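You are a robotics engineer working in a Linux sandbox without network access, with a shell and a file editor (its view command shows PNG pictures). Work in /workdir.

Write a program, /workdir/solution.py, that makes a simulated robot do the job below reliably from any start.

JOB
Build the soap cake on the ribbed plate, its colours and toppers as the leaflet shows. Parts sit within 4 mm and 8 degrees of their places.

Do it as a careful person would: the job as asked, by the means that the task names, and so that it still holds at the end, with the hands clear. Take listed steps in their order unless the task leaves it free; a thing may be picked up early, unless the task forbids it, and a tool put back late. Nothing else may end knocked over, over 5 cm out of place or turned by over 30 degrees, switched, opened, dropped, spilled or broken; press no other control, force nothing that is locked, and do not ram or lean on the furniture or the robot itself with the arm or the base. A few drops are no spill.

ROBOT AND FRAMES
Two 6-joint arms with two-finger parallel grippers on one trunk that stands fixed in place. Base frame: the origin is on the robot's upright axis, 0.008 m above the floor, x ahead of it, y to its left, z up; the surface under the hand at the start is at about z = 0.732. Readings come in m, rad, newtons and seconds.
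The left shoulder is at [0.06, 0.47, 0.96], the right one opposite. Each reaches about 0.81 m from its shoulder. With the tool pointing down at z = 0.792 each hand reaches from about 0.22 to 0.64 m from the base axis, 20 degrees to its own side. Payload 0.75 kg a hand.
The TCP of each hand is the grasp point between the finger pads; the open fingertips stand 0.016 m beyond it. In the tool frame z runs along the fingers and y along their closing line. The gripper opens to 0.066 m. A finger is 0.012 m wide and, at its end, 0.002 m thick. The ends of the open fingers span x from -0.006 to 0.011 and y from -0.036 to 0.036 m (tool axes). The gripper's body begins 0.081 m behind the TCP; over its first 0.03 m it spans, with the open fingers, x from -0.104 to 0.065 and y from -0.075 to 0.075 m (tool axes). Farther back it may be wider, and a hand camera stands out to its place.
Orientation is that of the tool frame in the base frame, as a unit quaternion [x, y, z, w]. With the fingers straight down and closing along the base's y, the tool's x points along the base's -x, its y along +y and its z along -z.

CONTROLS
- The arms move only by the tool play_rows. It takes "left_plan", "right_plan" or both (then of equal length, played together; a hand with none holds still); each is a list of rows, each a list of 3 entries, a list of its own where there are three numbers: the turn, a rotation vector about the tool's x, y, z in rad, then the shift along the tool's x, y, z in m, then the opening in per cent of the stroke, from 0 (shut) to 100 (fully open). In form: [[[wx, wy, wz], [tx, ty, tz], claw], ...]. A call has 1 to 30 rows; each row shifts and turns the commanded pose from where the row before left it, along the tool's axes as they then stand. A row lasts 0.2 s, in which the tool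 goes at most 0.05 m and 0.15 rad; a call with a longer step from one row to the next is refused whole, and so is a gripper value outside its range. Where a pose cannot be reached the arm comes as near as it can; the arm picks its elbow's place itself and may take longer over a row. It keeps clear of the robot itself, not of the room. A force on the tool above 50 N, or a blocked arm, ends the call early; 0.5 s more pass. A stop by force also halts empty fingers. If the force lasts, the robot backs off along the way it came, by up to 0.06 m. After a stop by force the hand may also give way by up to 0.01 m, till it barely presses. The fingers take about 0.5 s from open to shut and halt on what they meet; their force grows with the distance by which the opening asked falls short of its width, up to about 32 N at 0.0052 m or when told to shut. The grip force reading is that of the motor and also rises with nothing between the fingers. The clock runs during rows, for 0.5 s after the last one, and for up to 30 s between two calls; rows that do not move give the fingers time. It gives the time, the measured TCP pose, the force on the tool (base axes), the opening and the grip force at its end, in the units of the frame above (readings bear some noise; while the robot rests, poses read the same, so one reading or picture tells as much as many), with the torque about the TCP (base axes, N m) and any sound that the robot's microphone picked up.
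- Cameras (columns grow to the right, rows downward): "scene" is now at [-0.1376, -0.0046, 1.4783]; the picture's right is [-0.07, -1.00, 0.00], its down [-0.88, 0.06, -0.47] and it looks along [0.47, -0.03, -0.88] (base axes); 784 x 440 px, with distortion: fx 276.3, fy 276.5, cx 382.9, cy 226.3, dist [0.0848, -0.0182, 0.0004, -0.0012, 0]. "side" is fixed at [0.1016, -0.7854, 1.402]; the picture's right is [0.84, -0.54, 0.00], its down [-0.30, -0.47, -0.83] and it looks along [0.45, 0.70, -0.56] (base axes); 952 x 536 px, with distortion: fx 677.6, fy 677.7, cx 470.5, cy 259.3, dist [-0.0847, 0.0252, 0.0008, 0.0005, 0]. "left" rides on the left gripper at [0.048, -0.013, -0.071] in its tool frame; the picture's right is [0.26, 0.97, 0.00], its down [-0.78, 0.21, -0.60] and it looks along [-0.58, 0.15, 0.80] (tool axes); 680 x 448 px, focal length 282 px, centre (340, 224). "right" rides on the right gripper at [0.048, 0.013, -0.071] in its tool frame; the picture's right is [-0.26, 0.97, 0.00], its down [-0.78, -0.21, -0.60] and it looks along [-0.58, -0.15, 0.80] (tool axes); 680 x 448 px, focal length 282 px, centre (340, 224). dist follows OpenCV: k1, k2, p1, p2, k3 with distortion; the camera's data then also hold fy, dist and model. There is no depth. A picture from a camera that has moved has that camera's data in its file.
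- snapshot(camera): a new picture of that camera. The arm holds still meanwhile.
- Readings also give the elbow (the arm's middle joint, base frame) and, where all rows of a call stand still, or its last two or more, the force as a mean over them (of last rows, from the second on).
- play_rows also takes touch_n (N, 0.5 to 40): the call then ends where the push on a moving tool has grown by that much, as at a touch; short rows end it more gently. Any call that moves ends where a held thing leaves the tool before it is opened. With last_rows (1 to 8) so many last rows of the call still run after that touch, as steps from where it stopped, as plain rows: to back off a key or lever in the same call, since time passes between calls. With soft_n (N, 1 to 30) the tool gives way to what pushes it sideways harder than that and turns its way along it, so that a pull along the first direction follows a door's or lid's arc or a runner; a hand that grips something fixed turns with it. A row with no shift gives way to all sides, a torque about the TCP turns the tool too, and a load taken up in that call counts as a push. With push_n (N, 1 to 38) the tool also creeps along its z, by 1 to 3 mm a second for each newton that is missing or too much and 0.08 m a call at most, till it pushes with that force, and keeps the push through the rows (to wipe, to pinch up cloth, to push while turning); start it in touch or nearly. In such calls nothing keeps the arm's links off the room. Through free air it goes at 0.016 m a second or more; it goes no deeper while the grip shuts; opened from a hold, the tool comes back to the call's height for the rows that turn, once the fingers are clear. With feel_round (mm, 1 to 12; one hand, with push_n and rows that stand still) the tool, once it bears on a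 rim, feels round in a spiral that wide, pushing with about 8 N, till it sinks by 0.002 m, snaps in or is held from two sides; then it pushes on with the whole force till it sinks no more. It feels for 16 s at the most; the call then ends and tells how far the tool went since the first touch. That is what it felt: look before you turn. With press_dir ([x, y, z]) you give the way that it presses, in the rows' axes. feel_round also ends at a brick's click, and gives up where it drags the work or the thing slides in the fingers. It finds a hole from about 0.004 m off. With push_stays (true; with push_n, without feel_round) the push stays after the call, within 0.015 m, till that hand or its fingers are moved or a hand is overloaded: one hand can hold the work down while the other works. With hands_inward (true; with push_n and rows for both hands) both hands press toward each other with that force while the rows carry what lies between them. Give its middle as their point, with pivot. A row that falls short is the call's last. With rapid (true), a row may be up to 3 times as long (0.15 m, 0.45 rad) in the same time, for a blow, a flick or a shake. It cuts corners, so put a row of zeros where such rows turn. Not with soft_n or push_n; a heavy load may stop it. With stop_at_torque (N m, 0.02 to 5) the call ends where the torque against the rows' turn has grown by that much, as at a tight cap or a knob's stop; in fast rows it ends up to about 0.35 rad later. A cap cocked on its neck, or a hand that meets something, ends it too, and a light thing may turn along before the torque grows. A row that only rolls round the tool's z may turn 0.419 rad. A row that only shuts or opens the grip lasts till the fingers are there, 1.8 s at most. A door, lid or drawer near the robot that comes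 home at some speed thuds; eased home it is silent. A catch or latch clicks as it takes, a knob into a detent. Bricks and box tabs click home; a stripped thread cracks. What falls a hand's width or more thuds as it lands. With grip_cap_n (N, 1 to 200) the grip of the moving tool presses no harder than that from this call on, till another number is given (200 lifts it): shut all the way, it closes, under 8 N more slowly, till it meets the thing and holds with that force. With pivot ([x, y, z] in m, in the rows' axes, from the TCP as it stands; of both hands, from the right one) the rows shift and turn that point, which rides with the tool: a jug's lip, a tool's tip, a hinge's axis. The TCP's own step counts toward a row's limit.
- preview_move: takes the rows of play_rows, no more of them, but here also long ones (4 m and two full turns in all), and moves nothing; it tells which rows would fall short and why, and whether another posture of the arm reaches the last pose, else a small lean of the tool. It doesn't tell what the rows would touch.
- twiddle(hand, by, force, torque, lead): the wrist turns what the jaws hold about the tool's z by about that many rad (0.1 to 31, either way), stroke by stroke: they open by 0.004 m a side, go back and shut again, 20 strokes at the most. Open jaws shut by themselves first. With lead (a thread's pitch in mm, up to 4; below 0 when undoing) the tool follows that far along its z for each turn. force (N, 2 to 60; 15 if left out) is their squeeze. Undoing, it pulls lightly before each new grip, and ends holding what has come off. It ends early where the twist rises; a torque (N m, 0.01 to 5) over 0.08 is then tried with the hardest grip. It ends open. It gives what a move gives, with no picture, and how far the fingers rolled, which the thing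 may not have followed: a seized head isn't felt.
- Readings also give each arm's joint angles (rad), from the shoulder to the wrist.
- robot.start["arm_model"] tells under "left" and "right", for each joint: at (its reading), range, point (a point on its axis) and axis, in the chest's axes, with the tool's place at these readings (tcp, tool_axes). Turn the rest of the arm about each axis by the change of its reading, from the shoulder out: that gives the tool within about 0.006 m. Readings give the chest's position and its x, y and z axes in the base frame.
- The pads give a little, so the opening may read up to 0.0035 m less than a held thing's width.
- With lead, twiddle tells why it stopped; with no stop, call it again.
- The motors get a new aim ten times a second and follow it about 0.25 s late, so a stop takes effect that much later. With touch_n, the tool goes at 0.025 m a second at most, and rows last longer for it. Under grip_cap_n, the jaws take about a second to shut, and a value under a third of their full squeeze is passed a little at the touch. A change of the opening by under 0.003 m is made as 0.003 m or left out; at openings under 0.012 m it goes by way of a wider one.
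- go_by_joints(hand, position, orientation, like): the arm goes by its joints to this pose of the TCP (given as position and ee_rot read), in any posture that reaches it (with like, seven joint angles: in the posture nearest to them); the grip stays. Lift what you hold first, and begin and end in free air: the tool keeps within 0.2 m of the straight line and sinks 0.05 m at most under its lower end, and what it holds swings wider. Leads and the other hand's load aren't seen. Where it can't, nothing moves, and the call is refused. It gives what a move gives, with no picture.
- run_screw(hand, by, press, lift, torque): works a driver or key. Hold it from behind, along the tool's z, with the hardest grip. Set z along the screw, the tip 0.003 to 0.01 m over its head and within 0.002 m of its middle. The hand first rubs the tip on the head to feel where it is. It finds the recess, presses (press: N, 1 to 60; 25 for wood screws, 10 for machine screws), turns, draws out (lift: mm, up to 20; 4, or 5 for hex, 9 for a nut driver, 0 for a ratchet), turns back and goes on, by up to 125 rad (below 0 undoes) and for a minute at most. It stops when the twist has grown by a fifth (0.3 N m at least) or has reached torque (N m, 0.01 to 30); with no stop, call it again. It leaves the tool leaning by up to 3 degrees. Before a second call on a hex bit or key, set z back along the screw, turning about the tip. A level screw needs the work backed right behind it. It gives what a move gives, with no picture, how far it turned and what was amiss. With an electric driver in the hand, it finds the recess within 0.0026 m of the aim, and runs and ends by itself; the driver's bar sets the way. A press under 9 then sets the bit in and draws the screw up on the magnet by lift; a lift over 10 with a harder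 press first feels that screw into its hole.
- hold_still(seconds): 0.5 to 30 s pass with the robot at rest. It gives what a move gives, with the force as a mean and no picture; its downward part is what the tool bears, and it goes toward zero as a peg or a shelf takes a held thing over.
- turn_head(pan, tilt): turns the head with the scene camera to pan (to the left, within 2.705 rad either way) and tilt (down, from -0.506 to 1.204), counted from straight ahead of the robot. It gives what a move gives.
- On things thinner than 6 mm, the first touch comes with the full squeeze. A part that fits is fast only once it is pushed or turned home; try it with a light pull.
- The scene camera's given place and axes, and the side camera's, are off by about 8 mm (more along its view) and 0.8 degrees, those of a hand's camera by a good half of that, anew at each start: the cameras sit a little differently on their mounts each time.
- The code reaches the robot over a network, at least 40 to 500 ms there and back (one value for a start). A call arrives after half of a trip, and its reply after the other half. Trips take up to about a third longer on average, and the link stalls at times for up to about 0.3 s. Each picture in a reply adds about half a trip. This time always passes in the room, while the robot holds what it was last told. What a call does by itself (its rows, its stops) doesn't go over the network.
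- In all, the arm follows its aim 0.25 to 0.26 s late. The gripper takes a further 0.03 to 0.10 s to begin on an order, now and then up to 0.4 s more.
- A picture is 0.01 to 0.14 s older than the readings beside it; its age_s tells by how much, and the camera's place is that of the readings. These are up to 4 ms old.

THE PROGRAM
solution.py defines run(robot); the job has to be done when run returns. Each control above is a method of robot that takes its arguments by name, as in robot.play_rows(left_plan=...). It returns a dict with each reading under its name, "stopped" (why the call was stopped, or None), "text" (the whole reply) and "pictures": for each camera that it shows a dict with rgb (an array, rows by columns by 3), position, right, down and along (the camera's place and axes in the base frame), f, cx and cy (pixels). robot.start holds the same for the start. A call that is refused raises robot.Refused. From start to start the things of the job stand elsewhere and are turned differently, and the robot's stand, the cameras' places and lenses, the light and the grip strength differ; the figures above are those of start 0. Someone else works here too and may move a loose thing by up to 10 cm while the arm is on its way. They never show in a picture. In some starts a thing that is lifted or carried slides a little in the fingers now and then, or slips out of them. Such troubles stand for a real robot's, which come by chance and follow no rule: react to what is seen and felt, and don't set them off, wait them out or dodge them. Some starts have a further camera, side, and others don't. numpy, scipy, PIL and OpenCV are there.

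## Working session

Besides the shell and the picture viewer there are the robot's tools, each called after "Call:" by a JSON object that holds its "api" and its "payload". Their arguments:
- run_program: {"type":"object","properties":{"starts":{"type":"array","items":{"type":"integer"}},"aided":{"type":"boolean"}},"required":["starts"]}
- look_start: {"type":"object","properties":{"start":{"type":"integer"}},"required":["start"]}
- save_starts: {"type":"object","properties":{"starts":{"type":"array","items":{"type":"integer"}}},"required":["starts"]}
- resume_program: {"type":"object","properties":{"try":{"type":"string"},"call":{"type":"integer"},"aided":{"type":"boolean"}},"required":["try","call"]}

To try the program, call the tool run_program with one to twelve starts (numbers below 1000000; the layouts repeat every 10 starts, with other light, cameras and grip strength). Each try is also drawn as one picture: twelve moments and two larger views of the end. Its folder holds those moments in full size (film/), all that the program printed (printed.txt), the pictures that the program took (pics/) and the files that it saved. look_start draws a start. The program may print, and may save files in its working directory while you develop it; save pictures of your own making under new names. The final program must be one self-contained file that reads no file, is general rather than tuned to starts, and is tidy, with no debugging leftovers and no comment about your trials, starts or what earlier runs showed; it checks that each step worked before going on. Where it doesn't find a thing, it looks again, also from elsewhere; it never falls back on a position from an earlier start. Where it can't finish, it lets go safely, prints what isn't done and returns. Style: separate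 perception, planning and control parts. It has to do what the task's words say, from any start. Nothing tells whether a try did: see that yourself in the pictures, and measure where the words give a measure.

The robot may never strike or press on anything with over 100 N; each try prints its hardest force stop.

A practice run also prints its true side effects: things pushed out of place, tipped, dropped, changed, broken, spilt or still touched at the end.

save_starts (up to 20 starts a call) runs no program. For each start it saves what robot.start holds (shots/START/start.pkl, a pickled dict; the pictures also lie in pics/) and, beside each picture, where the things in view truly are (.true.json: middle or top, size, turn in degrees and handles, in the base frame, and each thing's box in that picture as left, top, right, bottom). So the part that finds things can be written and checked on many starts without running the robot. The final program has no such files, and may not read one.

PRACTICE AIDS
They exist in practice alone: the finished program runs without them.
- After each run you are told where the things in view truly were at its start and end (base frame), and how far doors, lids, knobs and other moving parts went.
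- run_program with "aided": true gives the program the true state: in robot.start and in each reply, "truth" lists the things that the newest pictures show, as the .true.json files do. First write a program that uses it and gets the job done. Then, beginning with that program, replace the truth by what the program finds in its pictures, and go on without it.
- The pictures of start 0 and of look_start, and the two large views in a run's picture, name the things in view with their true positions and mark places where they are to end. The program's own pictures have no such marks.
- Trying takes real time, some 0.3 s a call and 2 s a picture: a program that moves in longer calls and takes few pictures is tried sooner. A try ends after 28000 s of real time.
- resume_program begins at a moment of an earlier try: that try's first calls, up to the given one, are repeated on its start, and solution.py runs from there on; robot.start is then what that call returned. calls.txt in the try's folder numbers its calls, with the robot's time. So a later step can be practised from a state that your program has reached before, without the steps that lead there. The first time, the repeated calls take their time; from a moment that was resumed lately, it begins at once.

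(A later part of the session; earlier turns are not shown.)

Call:
{"api": "resume_program", "payload": {"try": "007_start0", "call": 97, "aided": true}}

```text
start 0: the program ran to its end; ended at 342 s after 50 calls; force stops 0; side effects: none; picture: runs/008_start0/film.png
truly, at the start (base frame, m): ribbed cake plate middle [0.512, -0.065, 0.739], turned -89.0 degrees; pink soap wedge middle [0.456, -0.209, 0.753], turned -86.0 degrees; soap swirl middle [0.408, 0.179, 0.749], turned 99.0 degrees; purple soap wedge middle [0.27, 0.403, 0.753], turned -117.0 degrees; soap berry middle [0.686, 0.168, 0.748], turned -88.0 degrees; yellow soap wedge middle [0.546, -0.209, 0.753], turned -150.0 degrees; soap swirl middle [0.534, -0.344, 0.749], turned -144.0 degrees; green soap wedge middle [0.319, 0.072, 0.753], turned 161.0 degrees; soap berry middle [0.398, 0.384, 0.748], turned -90.0 degrees; pink soap wedge middle [0.217, 0.165, 0.753], turned -130.0 degrees; soap swirl middle [0.315, -0.096, 0.749], turned -64.0 degrees; purple soap wedge middle [0.41, -0.308, 0.753], turned -160.0 degrees; soap berry middle [0.592, -0.301, 0.748], turned 157.0 degrees; yellow soap wedge middle [0.498, 0.161, 0.753], turned -19.0 degrees; soap swirl middle [0.585, 0.368, 0.749], turned 155.0 degrees; green soap wedge middle [0.694, -0.404, 0.753], turned 139.0 degrees
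truly, at the end (base frame, m): ribbed cake plate middle [0.564, 0.011, 0.739], turned -89.0 degrees; pink soap wedge middle [0.456, -0.209, 0.753], turned -86.0 degrees; soap swirl middle [0.408, 0.179, 0.749], turned 99.0 degrees; purple soap wedge middle [0.27, 0.403, 0.753], turned -117.0 degrees; soap berry middle [0.686, 0.168, 0.748], turned -88.0 degrees; yellow soap wedge middle [0.546, -0.209, 0.753], turned -150.0 degrees; soap swirl middle [0.534, -0.344, 0.749], turned -144.0 degrees; green soap wedge middle [0.319, 0.072, 0.753], turned 161.0 degrees; soap berry middle [0.398, 0.384, 0.748], turned -90.0 degrees; pink soap wedge middle [0.217, 0.165, 0.753], turned -130.0 degrees; soap swirl middle [0.315, -0.096, 0.749], turned -64.0 degrees; purple soap wedge middle [0.41, -0.308, 0.753], turned -160.0 degrees; soap berry middle [0.592, -0.301, 0.748], turned 157.0 degrees; yellow soap wedge middle [0.498, 0.161, 0.753], turned -19.0 degrees; soap swirl middle [0.585, 0.368, 0.749], turned 155.0 degrees; green soap wedge middle [0.694, -0.404, 0.753], turned 139.0 degrees
0 291.0 [0.4158 0.0505 0.8049] [([0.398, 0.384, 0.748], 0)]
a 294.0 [0.4412 0.0873 0.8022] [([0.398, 0.384, 0.748], 0)]
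a 297.1 [0.4632 0.1266 0.817 ] [([0.398, 0.384, 0.748], 0)]
a 300.0 [0.4765 0.1675 0.8309] [([0.398, 0.384, 0.748], 0)]
a 303.0 [0.483  0.2138 0.8431] [([0.398, 0.384, 0.748], 0)]
a 306.2 [0.4785 0.2601 0.8538] [([0.398, 0.384, 0.748], 0)]
a 309.2 [0.4668 0.3055 0.8624] [([0.398, 0.384, 0.748], 0)]
a 312.1 [0.4469 0.3484 0.8659] [([0.398, 0.384, 0.748], 0)]
a 315.1 [0.4193 0.3877 0.8683] [([0.398, 0.384, 0.748], 0)]
b 316.8 [0.4158 0.3886 0.8554] [([0.398, 0.384, 0.748], 0)]
b 318.4 [0.4098 0.3902 0.8345] [([0.398, 0.384, 0.748], 0)]
b 320.1 [0.4026 0.3919 0.8157] [([0.398, 0.384, 0.748], 0)]
b 321.9 [0.3948 0.3949 0.7972] [([0.398, 0.384, 0.748], 0)]
c 323.5 [0.3948 0.3949 0.7971] [([0.398, 0.384, 0.748], 0)]
c 325.9 [0.3948 0.3949 0.7971] [([0.398, 0.384, 0.748], 0)]
c 328.3 [0.3948 0.3949 0.7971] [([0.398, 0.384, 0.748], 0)]
c 330.7 [0.3948 0.3949 0.7971] [([0.398, 0.384, 0.748], 0)]
c 333.1 [0.3948 0.3949 0.7971] [([0.398, 0.384, 0.748], 0)]
c 335.5 [0.3948 0.3949 0.7971] [([0.398, 0.384, 0.748], 0)]
c 337.8 [0.3948 0.3949 0.7971] [([0.398, 0.384, 0.748], 0)]
c 340.2 [0.3948 0.3949 0.7971] [([0.398, 0.384, 0.748], 0)]
```

```bash
cd /workdir
cat > src/00_geometry.py <<'EOF'
"""Build the soap cake that the leaflet shows, with two arms and their hand cameras.

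The file has five parts: models (geometry, arms, things), perception, planning,
control, and the job itself. Poses are 4x4 matrices; units are metres and radians.
"""
from dataclasses import dataclass, field
from functools import cached_property
from itertools import product

import cv2
import numpy as np
from scipy.optimize import least_squares
from scipy.spatial import ConvexHull
from scipy.spatial.transform import Rotation

# =============================================================================
# Models: geometry
# =============================================================================

MM = 1e-3
DEG = np.pi / 180
X, Y, Z = np.eye(3)


def turn(axis, angle):
    """Pose(s) turned about axis 0, 1 or 2."""
    angle = np.asarray(angle, float)
    pose = np.tile(np.eye(4), angle.shape + (1, 1))
    a, b = (axis + 1) % 3, (axis + 2) % 3
    pose[..., a, a] = pose[..., b, b] = np.cos(angle)
    pose[..., b, a] = np.sin(angle)
    pose[..., a, b] = -pose[..., b, a]
    return pose


def shift(vector):
    vector = np.asarray(vector, float)
    pose = np.tile(np.eye(4), vector.shape[:-1] + (1, 1))
    pose[..., :3, 3] = vector
    return pose


def twist(six):
    """Pose from a rotation vector and a translation."""
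    pose = shift(six[3:])
    pose[:3, :3] = cv2.Rodrigues(np.array(six[:3], float))[0]
    return pose


def untwist(pose):
    return np.r_[Rotation.from_matrix(pose[:3, :3]).as_rotvec(), pose[:3, 3]]


def inv(pose):
    return np.linalg.inv(pose)


def carry(pose, points):
    """Points of a pose's frame, in the frame that the pose is given in."""
    return points @ pose[:3, :3].T + pose[:3, 3]


def length(vectors):
    return np.linalg.norm(vectors, axis=-1)


def unit(vectors):
    return vectors / (length(vectors)[..., None] + 1e-12)


def wrap(angle, period=2 * np.pi):
    return (angle + period / 2) % period - period / 2


def heading(vector):
    return np.arctan2(vector[..., 1], vector[..., 0])


def tilt_of(pose):
    return np.arccos(np.clip(pose[..., 2, 2], -1, 1))


def ring(count, phase=0.0):
    angle = (np.arange(count) + phase) * 2 * np.pi / count
    return np.column_stack([np.cos(angle), np.sin(angle), np.zeros(count)])


class Solid:
    """A convex body, for lines of sight and for clearances."""

    def __init__(self, corners):
        self.corners = np.array(corners, float)
        planes = np.unique(ConvexHull(self.corners).equations.round(5), axis=0)
        self.normals, self.offsets = planes[:, :3], planes[:, 3]
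        self.centre = (self.corners.min(0) + self.corners.max(0)) / 2
        self.radius = length(self.corners - self.centre).max()

    def distance(self, points):
        return (points @ self.normals.T + self.offsets).max(-1)

    def hides(self, eye, points, margin):
        height = points @ self.normals.T + self.offsets - margin
        rate = (eye - points) @ self.normals.T + 1e-12
        crossing = -height / rate
        enter = np.where(rate < 0, crossing, 0).max(1, initial=0)
        leave = np.where(rate > 0, crossing, 1).min(1, initial=1)
        return enter < leave


def box(xs, ys, zs):
    return Solid(list(product(xs, ys, zs)))


EOF
cat > src/10_armmodel.py <<'EOF'
# =============================================================================
# Models: the arms
# =============================================================================

UPPER_ARM = np.array([0.05971, 0, 0.29991])
FOREARM = 0.29993
HAND = 0.19995
STROKE = 0.066
PAD = np.array([3, 0, 15.5]) * MM       # midway between the fingertips, tool frame
CAMERA_AXES = [[-0.256, 0.96668, -0.00043], [-0.77485, -0.20547, -0.59782],
               [-0.57799, -0.1527, 0.80163]]
CAMERA_PLACE = [0.04895, 0.01272, -0.07177]
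LINK_MASSES = [(1, 0.79, UPPER_ARM * 0.7), (2, 0.73, 0.19 * X), (4, 0.115, 0.047 * X),
               (5, 0.62, np.array([0.105, 0, 0.015]))]

# What calibration finds for an arm, and how large each error is expected to be.
OFFSET, SAG, MOUNT, BASE = (slice(i, i + 6) for i in range(0, 24, 6))
TIPS = slice(24, 27)
ERROR_SPREAD = np.r_[0.02, 0.02, 0.02, 0.05, 0.05, 0.05,
                     1e-6, 0.002, 0.004, 0.01, 0.01, 0.1,
                     [0.008] * 3, [0.005] * 3, [0.007] * 3, [0.005] * 3, [0.001] * 3]


def finger_solids(width):
    """Blade and root of both fingers, in the tool frame."""
    blade = np.array([[-3, 0, 15.5], [9.3, 0, 15.5], [-3, 2, 15.5], [9.3, 2, 15.5],
                      [-16, 0, -45], [23, 0, -45], [-18, 23, -45], [23, 23, -45]]) * MM
    root = np.array(list(product((-24, 29), (0, 28), (-34, -75)))) * MM
    return [Solid((part + width / 2 * Y) * [1, side, 1])
            for side in (1, -1) for part in (blade, root)]


def tool_pose(tip, bearing, lean, roll=0.0):
    """Tool with its fingertips at `tip`, the fingers leaning toward `bearing`."""
    return shift(tip) @ turn(2, bearing) @ turn(1, np.pi - lean) @ turn(2, roll) @ shift(-PAD)


class ArmModel:
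    """One arm's kinematics, both as its motors read it and as it truly is."""

    def __init__(self, side, start):
        self.side = side
        self.outward = 1 if side == "left" else -1
        self.signs = np.array([-1, 1, 1, -1, 1, -1]) if side == "left" else np.ones(6)
        self.shoulder = np.add(start["arm_model"][side]["point"][1], [0, 0, 0.9604])
        self.mount = shift(CAMERA_PLACE)
        self.mount[:3, :3] = Rotation.from_matrix(np.transpose(CAMERA_AXES)).as_matrix()
        if side == "left":
            self.mount = np.diag([1, -1, 1, 1]) @ self.mount @ np.diag([-1, 1, 1, 1])
        self.errors = np.zeros(len(ERROR_SPREAD))

    def links(self, q):
        """Frames of the six links, and of the tool."""
        steps = (shift(self.shoulder) @ turn(2, q[0]), turn(1, q[1]),
                 shift(UPPER_ARM) @ turn(1, q[2] - np.pi / 2), shift(FOREARM * X) @ turn(0, q[3]),
                 turn(1, q[4]), turn(0, q[5]), shift(HAND * X) @ turn(1, np.pi / 2))
        frames = [steps[0]]
        for step in steps[1:]:
            frames.append(frames[-1] @ step)
        return np.array(frames)

    @staticmethod
    def _axes(frames):
        return frames[np.arange(6), :3, [2, 1, 1, 0, 1, 0]], frames[:6, :3, 3]

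    def nominal(self, q):
        return self.links(q)[-1]

    def jacobian(self, q, point=(0, 0, 0)):
        """Turn and shift, per joint, of a point of the tool frame."""
        frames = self.links(q)
        axes, pivots = self._axes(frames)
        return np.vstack([axes.T, np.cross(axes, carry(frames[-1], np.array(point)) - pivots).T])

    def gravity(self, q):
        """Torque of the arm's own weight on each joint."""
        frames = self.links(q)
        axes, pivots = self._axes(frames)
        torque = np.zeros(6)
        for link, mass, place in LINK_MASSES:
            lever = carry(frames[link], place) - pivots
            moment = axes[:, 1] * lever[:, 0] - axes[:, 0] * lever[:, 1]
            torque[:link + 1] += 9.81 * mass * moment[:link + 1]
        return torque

    def _flange(self, q, errors, torque=None):
        torque = self.gravity(q) if torque is None else torque
        base = shift(self.shoulder) @ twist(errors[BASE]) @ shift(-self.shoulder)
        return base @ self.nominal(q + errors[OFFSET] + errors[SAG] * torque)

    def tool(self, q):
        return self._flange(q, self.errors) @ shift(self.errors[TIPS])

    def camera(self, q, errors=None, torque=None):
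        errors = self.errors if errors is None else errors
        return self._flange(q, errors, torque) @ self.mount @ twist(errors[MOUNT])

    def camera_in_tool(self, errors=None):
        errors = self.errors if errors is None else errors
        return shift(-errors[TIPS]) @ self.mount @ twist(errors[MOUNT])

    def postures(self, tools):
        """Motor angles for true tool poses, [..., 2 wrist branches, 6]; NaN out of reach."""
        tools = inv(twist(self.errors[BASE])) @ shift(-self.shoulder) @ tools
        wrist = (tools @ shift(-self.errors[TIPS] - HAND * Z))[..., :3, 3]
        reach, upper = length(wrist), length(UPPER_ARM)
        slope = np.arctan2(length(wrist[..., :2]), wrist[..., 2])
        with np.errstate(invalid="ignore"):
            above = np.arccos((upper ** 2 + reach ** 2 - FOREARM ** 2) / (2 * upper * reach))
            below = np.arccos((FOREARM ** 2 + reach ** 2 - upper ** 2) / (2 * FOREARM * reach))
        waist = heading(wrist)
        shoulder = slope - above - np.arctan2(UPPER_ARM[0], UPPER_ARM[2])
        elbow = slope + below - shoulder
        m = turn(1, np.pi / 2 - shoulder - elbow) @ turn(2, -waist) @ tools @ turn(1, -np.pi / 2)
        branches = [np.stack([waist, shoulder, elbow,
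                              np.arctan2(s * m[..., 1, 0], -s * m[..., 2, 0]),
                              s * np.arccos(np.clip(m[..., 0, 0], -1, 1)),
                              np.arctan2(s * m[..., 0, 1], s * m[..., 0, 2])], -1) for s in (1, -1)]
        usual_torque = np.array([0, 7, 3.5, 0, 0.3, 0])
        return np.stack(branches, -2) - self.errors[OFFSET] - self.errors[SAG] * usual_torque

    def solve(self, tool, near, point=PAD):
        """Motor angles close to `near` that put `point` of the tool exactly in place.

        The orientation gives way where the arm is stretched or the wrist is straight.
        """
        q = np.array(near, float)
        weight = np.r_[[0.05] * 3, [1] * 3]
        free = np.ones(6)
        for _ in range(12):
            now = self.tool(q)
            miss = np.r_[now[:3, :3] @ untwist(inv(now) @ tool)[:3],
                         carry(tool, point) - carry(now, point)] * weight
            rates = self.jacobian(q, point) * weight[:, None] * free
            step = np.linalg.solve(rates.T @ rates + 2e-6 * np.eye(6),
                                   rates.T @ miss + 2e-6 * (near - q) * free)
            q += step / max(1, np.abs(step).max() / 0.2)
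            free *= (q >= JOINT_MIN) & (q <= JOINT_MAX)
            q = np.clip(q, JOINT_MIN, JOINT_MAX)
            if np.abs(step).max() < 1e-4:
                break
        return q

    def sharpen(self, q, pose, turn_noise, place_noise):
        """Blend coarse joint readings with a finer reading of the tool's pose."""
        now = self.nominal(q)
        weight = 1 / np.r_[[turn_noise] * 3, [place_noise] * 3]
        miss = np.r_[now[:3, :3] @ untwist(inv(now) @ pose)[:3], pose[:3, 3] - now[:3, 3]]
        rates = self.jacobian(q) * weight[:, None]
        return q + np.linalg.solve(rates.T @ rates + np.eye(6) / 0.0015 ** 2,
                                   rates.T @ (miss * weight))


EOF
python3 - <<'EOF'
s=open('/workdir/src/10_armmodel.py').read()
s=s.replace("STROKE = 0.066\n","STROKE = 0.066\nJOINT_MIN = np.array([-2.2, -1.0, 0.36, -2.95, -1.75, -2.98])\nJOINT_MAX = np.array([2.2, 1.21, 2.85, 2.95, 2.12, 2.98])\n")
open('/workdir/src/10_armmodel.py','w').write(s)
EOF
python3 -c "
import numpy as np
for z in (0.75,0.78,0.80,0.82):
  o=[]
  for al in (0,10,20,30,40,50):
    a=np.radians(al); wz=z+0.21*np.cos(a)-0.96; best=0
    for r in np.arange(.3,.606,.001):
        D=np.hypot(r,wz)
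        if D>.599: break
        U=.3058; q1=np.arctan2(r,wz)-np.arccos((U*U+D*D-.09)/(2*U*D))-.1965
        if q1<1.19: best=r
    o.append(round(best+.21*np.sin(a),3))
  print(z,o)
"
```

```text
0.75 [np.float64(0.595), np.float64(0.63), np.float64(0.664), np.float64(0.693), np.float64(0.716), np.float64(0.731)]
0.78 [np.float64(0.598), np.float64(0.634), np.float64(0.67), np.float64(0.7), np.float64(0.726), np.float64(0.744)]
0.8 [np.float64(0.596), np.float64(0.633), np.float64(0.669), np.float64(0.703), np.float64(0.73), np.float64(0.75)]
0.82 [np.float64(0.594), np.float64(0.631), np.float64(0.668), np.float64(0.702), np.float64(0.733), np.float64(0.755)]
```

```bash
cd /workdir && ls -la . src exp runs && cat src/00_geometry.py && cat src/10_armmodel.py
```

```text
.:
total 44
drwxr-xr-x  9 agent agent 4096 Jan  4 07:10 .
drwxr-xr-x 22 root  root  4096 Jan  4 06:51 ..
drwxr-xr-x  2 agent agent 4096 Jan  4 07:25 exp
drwxr-xr-x  2 agent agent 4096 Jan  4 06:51 pics
drwxr-xr-x 10 agent agent 4096 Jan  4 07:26 runs
drwxr-xr-x 42 agent agent 4096 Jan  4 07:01 shots
-rw-r--r--  1 agent agent 3919 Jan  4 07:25 solution.py
drwxr-xr-x  2 agent agent 4096 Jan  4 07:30 src
drwxr-xr-x  3 agent agent 4096 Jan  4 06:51 start0
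drwxr-xr-x  2 agent agent 4096 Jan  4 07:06 view

exp:
total 2716
drwxr-xr-x 2 agent agent    4096 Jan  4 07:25 .
drwxr-xr-x 9 agent agent    4096 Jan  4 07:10 ..
-rw-r--r-- 1 agent agent    1338 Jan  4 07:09 a2.py
-rw-r--r-- 1 agent agent    3418 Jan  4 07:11 a3.py
-rw-r--r-- 1 agent agent    1036 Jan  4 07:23 a4.py
-rw-r--r-- 1 agent agent    2326 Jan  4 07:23 a5.py
-rw-r--r-- 1 agent agent    2299 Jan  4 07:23 a6.py
-rw-r--r-- 1 agent agent    1857 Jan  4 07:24 a7.py
-rw-r--r-- 1 agent agent     333 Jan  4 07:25 a8.py
-rw-r--r-- 1 agent agent    3409 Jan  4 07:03 base.py
-rw-r--r-- 1 agent agent    1652 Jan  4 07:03 e1.py
-rw-r--r-- 1 agent agent     620 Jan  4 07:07 e2.py
-rw-r--r-- 1 agent agent    2957 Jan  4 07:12 e3.py
-rw-r--r-- 1 agent agent     510 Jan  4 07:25 e4.py
-rw-r--r-- 1 agent agent     761 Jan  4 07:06 mont.py
-rw-r--r-- 1 agent agent 2714003 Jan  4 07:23 views.pkl
-rw-r--r-- 1 agent agent    3449 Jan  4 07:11 vis0.py

runs:
total 40
drwxr-xr-x 10 agent agent 4096 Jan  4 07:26 .
drwxr-xr-x  9 agent agent 4096 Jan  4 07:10 ..
drwxr-xr-x  3 agent agent 4096 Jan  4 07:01 003_start6
drwxr-xr-x  4 agent agent 4096 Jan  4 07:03 004_start0
drwxr-xr-x  4 agent agent 4096 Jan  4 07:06 005_start0
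drwxr-xr-x  4 agent agent 4096 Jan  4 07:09 006_start0
drwxr-xr-x  4 agent agent 4096 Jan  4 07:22 007_start0
drwxr-xr-x  4 agent agent 4096 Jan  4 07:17 007_start3
drwxr-xr-x  4 agent agent 4096 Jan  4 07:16 007_start7
drwxr-xr-x  4 agent agent 4096 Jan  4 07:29 008_start0

src:
total 20
drwxr-xr-x 2 agent agent 4096 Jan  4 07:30 .
drwxr-xr-x 9 agent agent 4096 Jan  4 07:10 ..
-rw-r--r-- 1 agent agent 3252 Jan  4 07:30 00_geometry.py
-rw-r--r-- 1 agent agent 7488 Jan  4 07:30 10_armmodel.py
"""Build the soap cake that the leaflet shows, with two arms and their hand cameras.

The file has five parts: models (geometry, arms, things), perception, planning,
control, and the job itself. Poses are 4x4 matrices; units are metres and radians.
"""
from dataclasses import dataclass, field
from functools import cached_property
from itertools import product

import cv2
import numpy as np
from scipy.optimize import least_squares
from scipy.spatial import ConvexHull
from scipy.spatial.transform import Rotation

# =============================================================================
# Models: geometry
# =============================================================================

MM = 1e-3
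DEG = np.pi / 180
X, Y, Z = np.eye(3)


def turn(axis, angle):
    """Pose(s) turned about axis 0, 1 or 2."""
    angle = np.asarray(angle, float)
    pose = np.tile(np.eye(4), angle.shape + (1, 1))
    a, b = (axis + 1) % 3, (axis + 2) % 3
    pose[..., a, a] = pose[..., b, b] = np.cos(angle)
    pose[..., b, a] = np.sin(angle)
    pose[..., a, b] = -pose[..., b, a]
    return pose


def shift(vector):
    vector = np.asarray(vector, float)
    pose = np.tile(np.eye(4), vector.shape[:-1] + (1, 1))
    pose[..., :3, 3] = vector
    return pose


def twist(six):
    """Pose from a rotation vector and a translation."""
    pose = shift(six[3:])
    pose[:3, :3] = cv2.Rodrigues(np.array(six[:3], float))[0]
    return pose


def untwist(pose):
    return np.r_[Rotation.from_matrix(pose[:3, :3]).as_rotvec(), pose[:3, 3]]


def inv(pose):
    return np.linalg.inv(pose)


def carry(pose, points):
    """Points of a pose's frame, in the frame that the pose is given in."""
    return points @ pose[:3, :3].T + pose[:3, 3]


def length(vectors):
    return np.linalg.norm(vectors, axis=-1)


def unit(vectors):
    return vectors / (length(vectors)[..., None] + 1e-12)


def wrap(angle, period=2 * np.pi):
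    return (angle + period / 2) % period - period / 2


def heading(vector):
    return np.arctan2(vector[..., 1], vector[..., 0])


def tilt_of(pose):
    return np.arccos(np.clip(pose[..., 2, 2], -1, 1))


def ring(count, phase=0.0):
    angle = (np.arange(count) + phase) * 2 * np.pi / count
    return np.column_stack([np.cos(angle), np.sin(angle), np.zeros(count)])


class Solid:
    """A convex body, for lines of sight and for clearances."""

    def __init__(self, corners):
        self.corners = np.array(corners, float)
        planes = np.unique(ConvexHull(self.corners).equations.round(5), axis=0)
        self.normals, self.offsets = planes[:, :3], planes[:, 3]
        self.centre = (self.corners.min(0) + self.corners.max(0)) / 2
        self.radius = length(self.corners - self.centre).max()

    def distance(self, points):
        return (points @ self.normals.T + self.offsets).max(-1)

    def hides(self, eye, points, margin):
        height = points @ self.normals.T + self.offsets - margin
        rate = (eye - points) @ self.normals.T + 1e-12
        crossing = -height / rate
        enter = np.where(rate < 0, crossing, 0).max(1, initial=0)
        leave = np.where(rate > 0, crossing, 1).min(1, initial=1)
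        return enter < leave


def box(xs, ys, zs):
    return Solid(list(product(xs, ys, zs)))


# =============================================================================
# Models: the arms
# =============================================================================

UPPER_ARM = np.array([0.05971, 0, 0.29991])
FOREARM = 0.29993
HAND = 0.19995
STROKE = 0.066
JOINT_MIN = np.array([-2.2, -1.0, 0.36, -2.95, -1.75, -2.98])
JOINT_MAX = np.array([2.2, 1.21, 2.85, 2.95, 2.12, 2.98])
PAD = np.array([3, 0, 15.5]) * MM       # midway between the fingertips, tool frame
CAMERA_AXES = [[-0.256, 0.96668, -0.00043], [-0.77485, -0.20547, -0.59782],
               [-0.57799, -0.1527, 0.80163]]
CAMERA_PLACE = [0.04895, 0.01272, -0.07177]
LINK_MASSES = [(1, 0.79, UPPER_ARM * 0.7), (2, 0.73, 0.19 * X), (4, 0.115, 0.047 * X),
               (5, 0.62, np.array([0.105, 0, 0.015]))]

# What calibration finds for an arm, and how large each error is expected to be.
OFFSET, SAG, MOUNT, BASE = (slice(i, i + 6) for i in range(0, 24, 6))
TIPS = slice(24, 27)
ERROR_SPREAD = np.r_[0.02, 0.02, 0.02, 0.05, 0.05, 0.05,
                     1e-6, 0.002, 0.004, 0.01, 0.01, 0.1,
                     [0.008] * 3, [0.005] * 3, [0.007] * 3, [0.005] * 3, [0.001] * 3]


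def finger_solids(width):
    """Blade and root of both fingers, in the tool frame."""
    blade = np.array([[-3, 0, 15.5], [9.3, 0, 15.5], [-3, 2, 15.5], [9.3, 2, 15.5],
                      [-16, 0, -45], [23, 0, -45], [-18, 23, -45], [23, 23, -45]]) * MM
    root = np.array(list(product((-24, 29), (0, 28), (-34, -75)))) * MM
    return [Solid((part + width / 2 * Y) * [1, side, 1])
            for side in (1, -1) for part in (blade, root)]


def tool_pose(tip, bearing, lean, roll=0.0):
    """Tool with its fingertips at `tip`, the fingers leaning toward `bearing`."""
    return shift(tip) @ turn(2, bearing) @ turn(1, np.pi - lean) @ turn(2, roll) @ shift(-PAD)


class ArmModel:
    """One arm's kinematics, both as its motors read it and as it truly is."""

    def __init__(self, side, start):
        self.side = side
        self.outward = 1 if side == "left" else -1
        self.signs = np.array([-1, 1, 1, -1, 1, -1]) if side == "left" else np.ones(6)
        self.shoulder = np.add(start["arm_model"][side]["point"][1], [0, 0, 0.9604])
        self.mount = shift(CAMERA_PLACE)
        self.mount[:3, :3] = Rotation.from_matrix(np.transpose(CAMERA_AXES)).as_matrix()
        if side == "left":
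            self.mount = np.diag([1, -1, 1, 1]) @ self.mount @ np.diag([-1, 1, 1, 1])
        self.errors = np.zeros(len(ERROR_SPREAD))

    def links(self, q):
        """Frames of the six links, and of the tool."""
        steps = (shift(self.shoulder) @ turn(2, q[0]), turn(1, q[1]),
                 shift(UPPER_ARM) @ turn(1, q[2] - np.pi / 2), shift(FOREARM * X) @ turn(0, q[3]),
                 turn(1, q[4]), turn(0, q[5]), shift(HAND * X) @ turn(1, np.pi / 2))
        frames = [steps[0]]
        for step in steps[1:]:
            frames.append(frames[-1] @ step)
        return np.array(frames)

    @staticmethod
    def _axes(frames):
        return frames[np.arange(6), :3, [2, 1, 1, 0, 1, 0]], frames[:6, :3, 3]

    def nominal(self, q):
        return self.links(q)[-1]

    def jacobian(self, q, point=(0, 0, 0)):
        """Turn and shift, per joint, of a point of the tool frame."""
        frames = self.links(q)
        axes, pivots = self._axes(frames)
        return np.vstack([axes.T, np.cross(axes, carry(frames[-1], np.array(point)) - pivots).T])

    def gravity(self, q):
        """Torque of the arm's own weight on each joint."""
        frames = self.links(q)
        axes, pivots = self._axes(frames)
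        torque = np.zeros(6)
        for link, mass, place in LINK_MASSES:
            lever = carry(frames[link], place) - pivots
            moment = axes[:, 1] * lever[:, 0] - axes[:, 0] * lever[:, 1]
            torque[:link + 1] += 9.81 * mass * moment[:link + 1]
        return torque

    def _flange(self, q, errors, torque=None):
        torque = self.gravity(q) if torque is None else torque
        base = shift(self.shoulder) @ twist(errors[BASE]) @ shift(-self.shoulder)
        return base @ self.nominal(q + errors[OFFSET] + errors[SAG] * torque)

    def tool(self, q):
        return self._flange(q, self.errors) @ shift(self.errors[TIPS])

    def camera(self, q, errors=None, torque=None):
        errors = self.errors if errors is None else errors
        return self._flange(q, errors, torque) @ self.mount @ twist(errors[MOUNT])

    def camera_in_tool(self, errors=None):
        errors = self.errors if errors is None else errors
        return shift(-errors[TIPS]) @ self.mount @ twist(errors[MOUNT])

    def postures(self, tools):
        """Motor angles for true tool poses, [..., 2 wrist branches, 6]; NaN out of reach."""
        tools = inv(twist(self.errors[BASE])) @ shift(-self.shoulder) @ tools
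        wrist = (tools @ shift(-self.errors[TIPS] - HAND * Z))[..., :3, 3]
        reach, upper = length(wrist), length(UPPER_ARM)
        slope = np.arctan2(length(wrist[..., :2]), wrist[..., 2])
        with np.errstate(invalid="ignore"):
            above = np.arccos((upper ** 2 + reach ** 2 - FOREARM ** 2) / (2 * upper * reach))
            below = np.arccos((FOREARM ** 2 + reach ** 2 - upper ** 2) / (2 * FOREARM * reach))
        waist = heading(wrist)
        shoulder = slope - above - np.arctan2(UPPER_ARM[0], UPPER_ARM[2])
        elbow = slope + below - shoulder
        m = turn(1, np.pi / 2 - shoulder - elbow) @ turn(2, -waist) @ tools @ turn(1, -np.pi / 2)
        branches = [np.stack([waist, shoulder, elbow,
                              np.arctan2(s * m[..., 1, 0], -s * m[..., 2, 0]),
                              s * np.arccos(np.clip(m[..., 0, 0], -1, 1)),
                              np.arctan2(s * m[..., 0, 1], s * m[..., 0, 2])], -1) for s in (1, -1)]
        usual_torque = np.array([0, 7, 3.5, 0, 0.3, 0])
        return np.stack(branches, -2) - self.errors[OFFSET] - self.errors[SAG] * usual_torque

    def solve(self, tool, near, point=PAD):
        """Motor angles close to `near` that put `point` of the tool exactly in place.

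        The orientation gives way where the arm is stretched or the wrist is straight.
        """
        q = np.array(near, float)
        weight = np.r_[[0.05] * 3, [1] * 3]
        free = np.ones(6)
        for _ in range(12):
            now = self.tool(q)
            miss = np.r_[now[:3, :3] @ untwist(inv(now) @ tool)[:3],
                         carry(tool, point) - carry(now, point)] * weight
            rates = self.jacobian(q, point) * weight[:, None] * free
            step = np.linalg.solve(rates.T @ rates + 2e-6 * np.eye(6),
                                   rates.T @ miss + 2e-6 * (near - q) * free)
            q += step / max(1, np.abs(step).max() / 0.2)
            free *= (q >= JOINT_MIN) & (q <= JOINT_MAX)
            q = np.clip(q, JOINT_MIN, JOINT_MAX)
            if np.abs(step).max() < 1e-4:
                break
        return q

    def sharpen(self, q, pose, turn_noise, place_noise):
        """Blend coarse joint readings with a finer reading of the tool's pose."""
        now = self.nominal(q)
        weight = 1 / np.r_[[turn_noise] * 3, [place_noise] * 3]
        miss = np.r_[now[:3, :3] @ untwist(inv(now) @ pose)[:3], pose[:3, 3] - now[:3, 3]]
        rates = self.jacobian(q) * weight[:, None]
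        return q + np.linalg.solve(rates.T @ rates + np.eye(6) / 0.0015 ** 2,
                                   rates.T @ (miss * weight))
```

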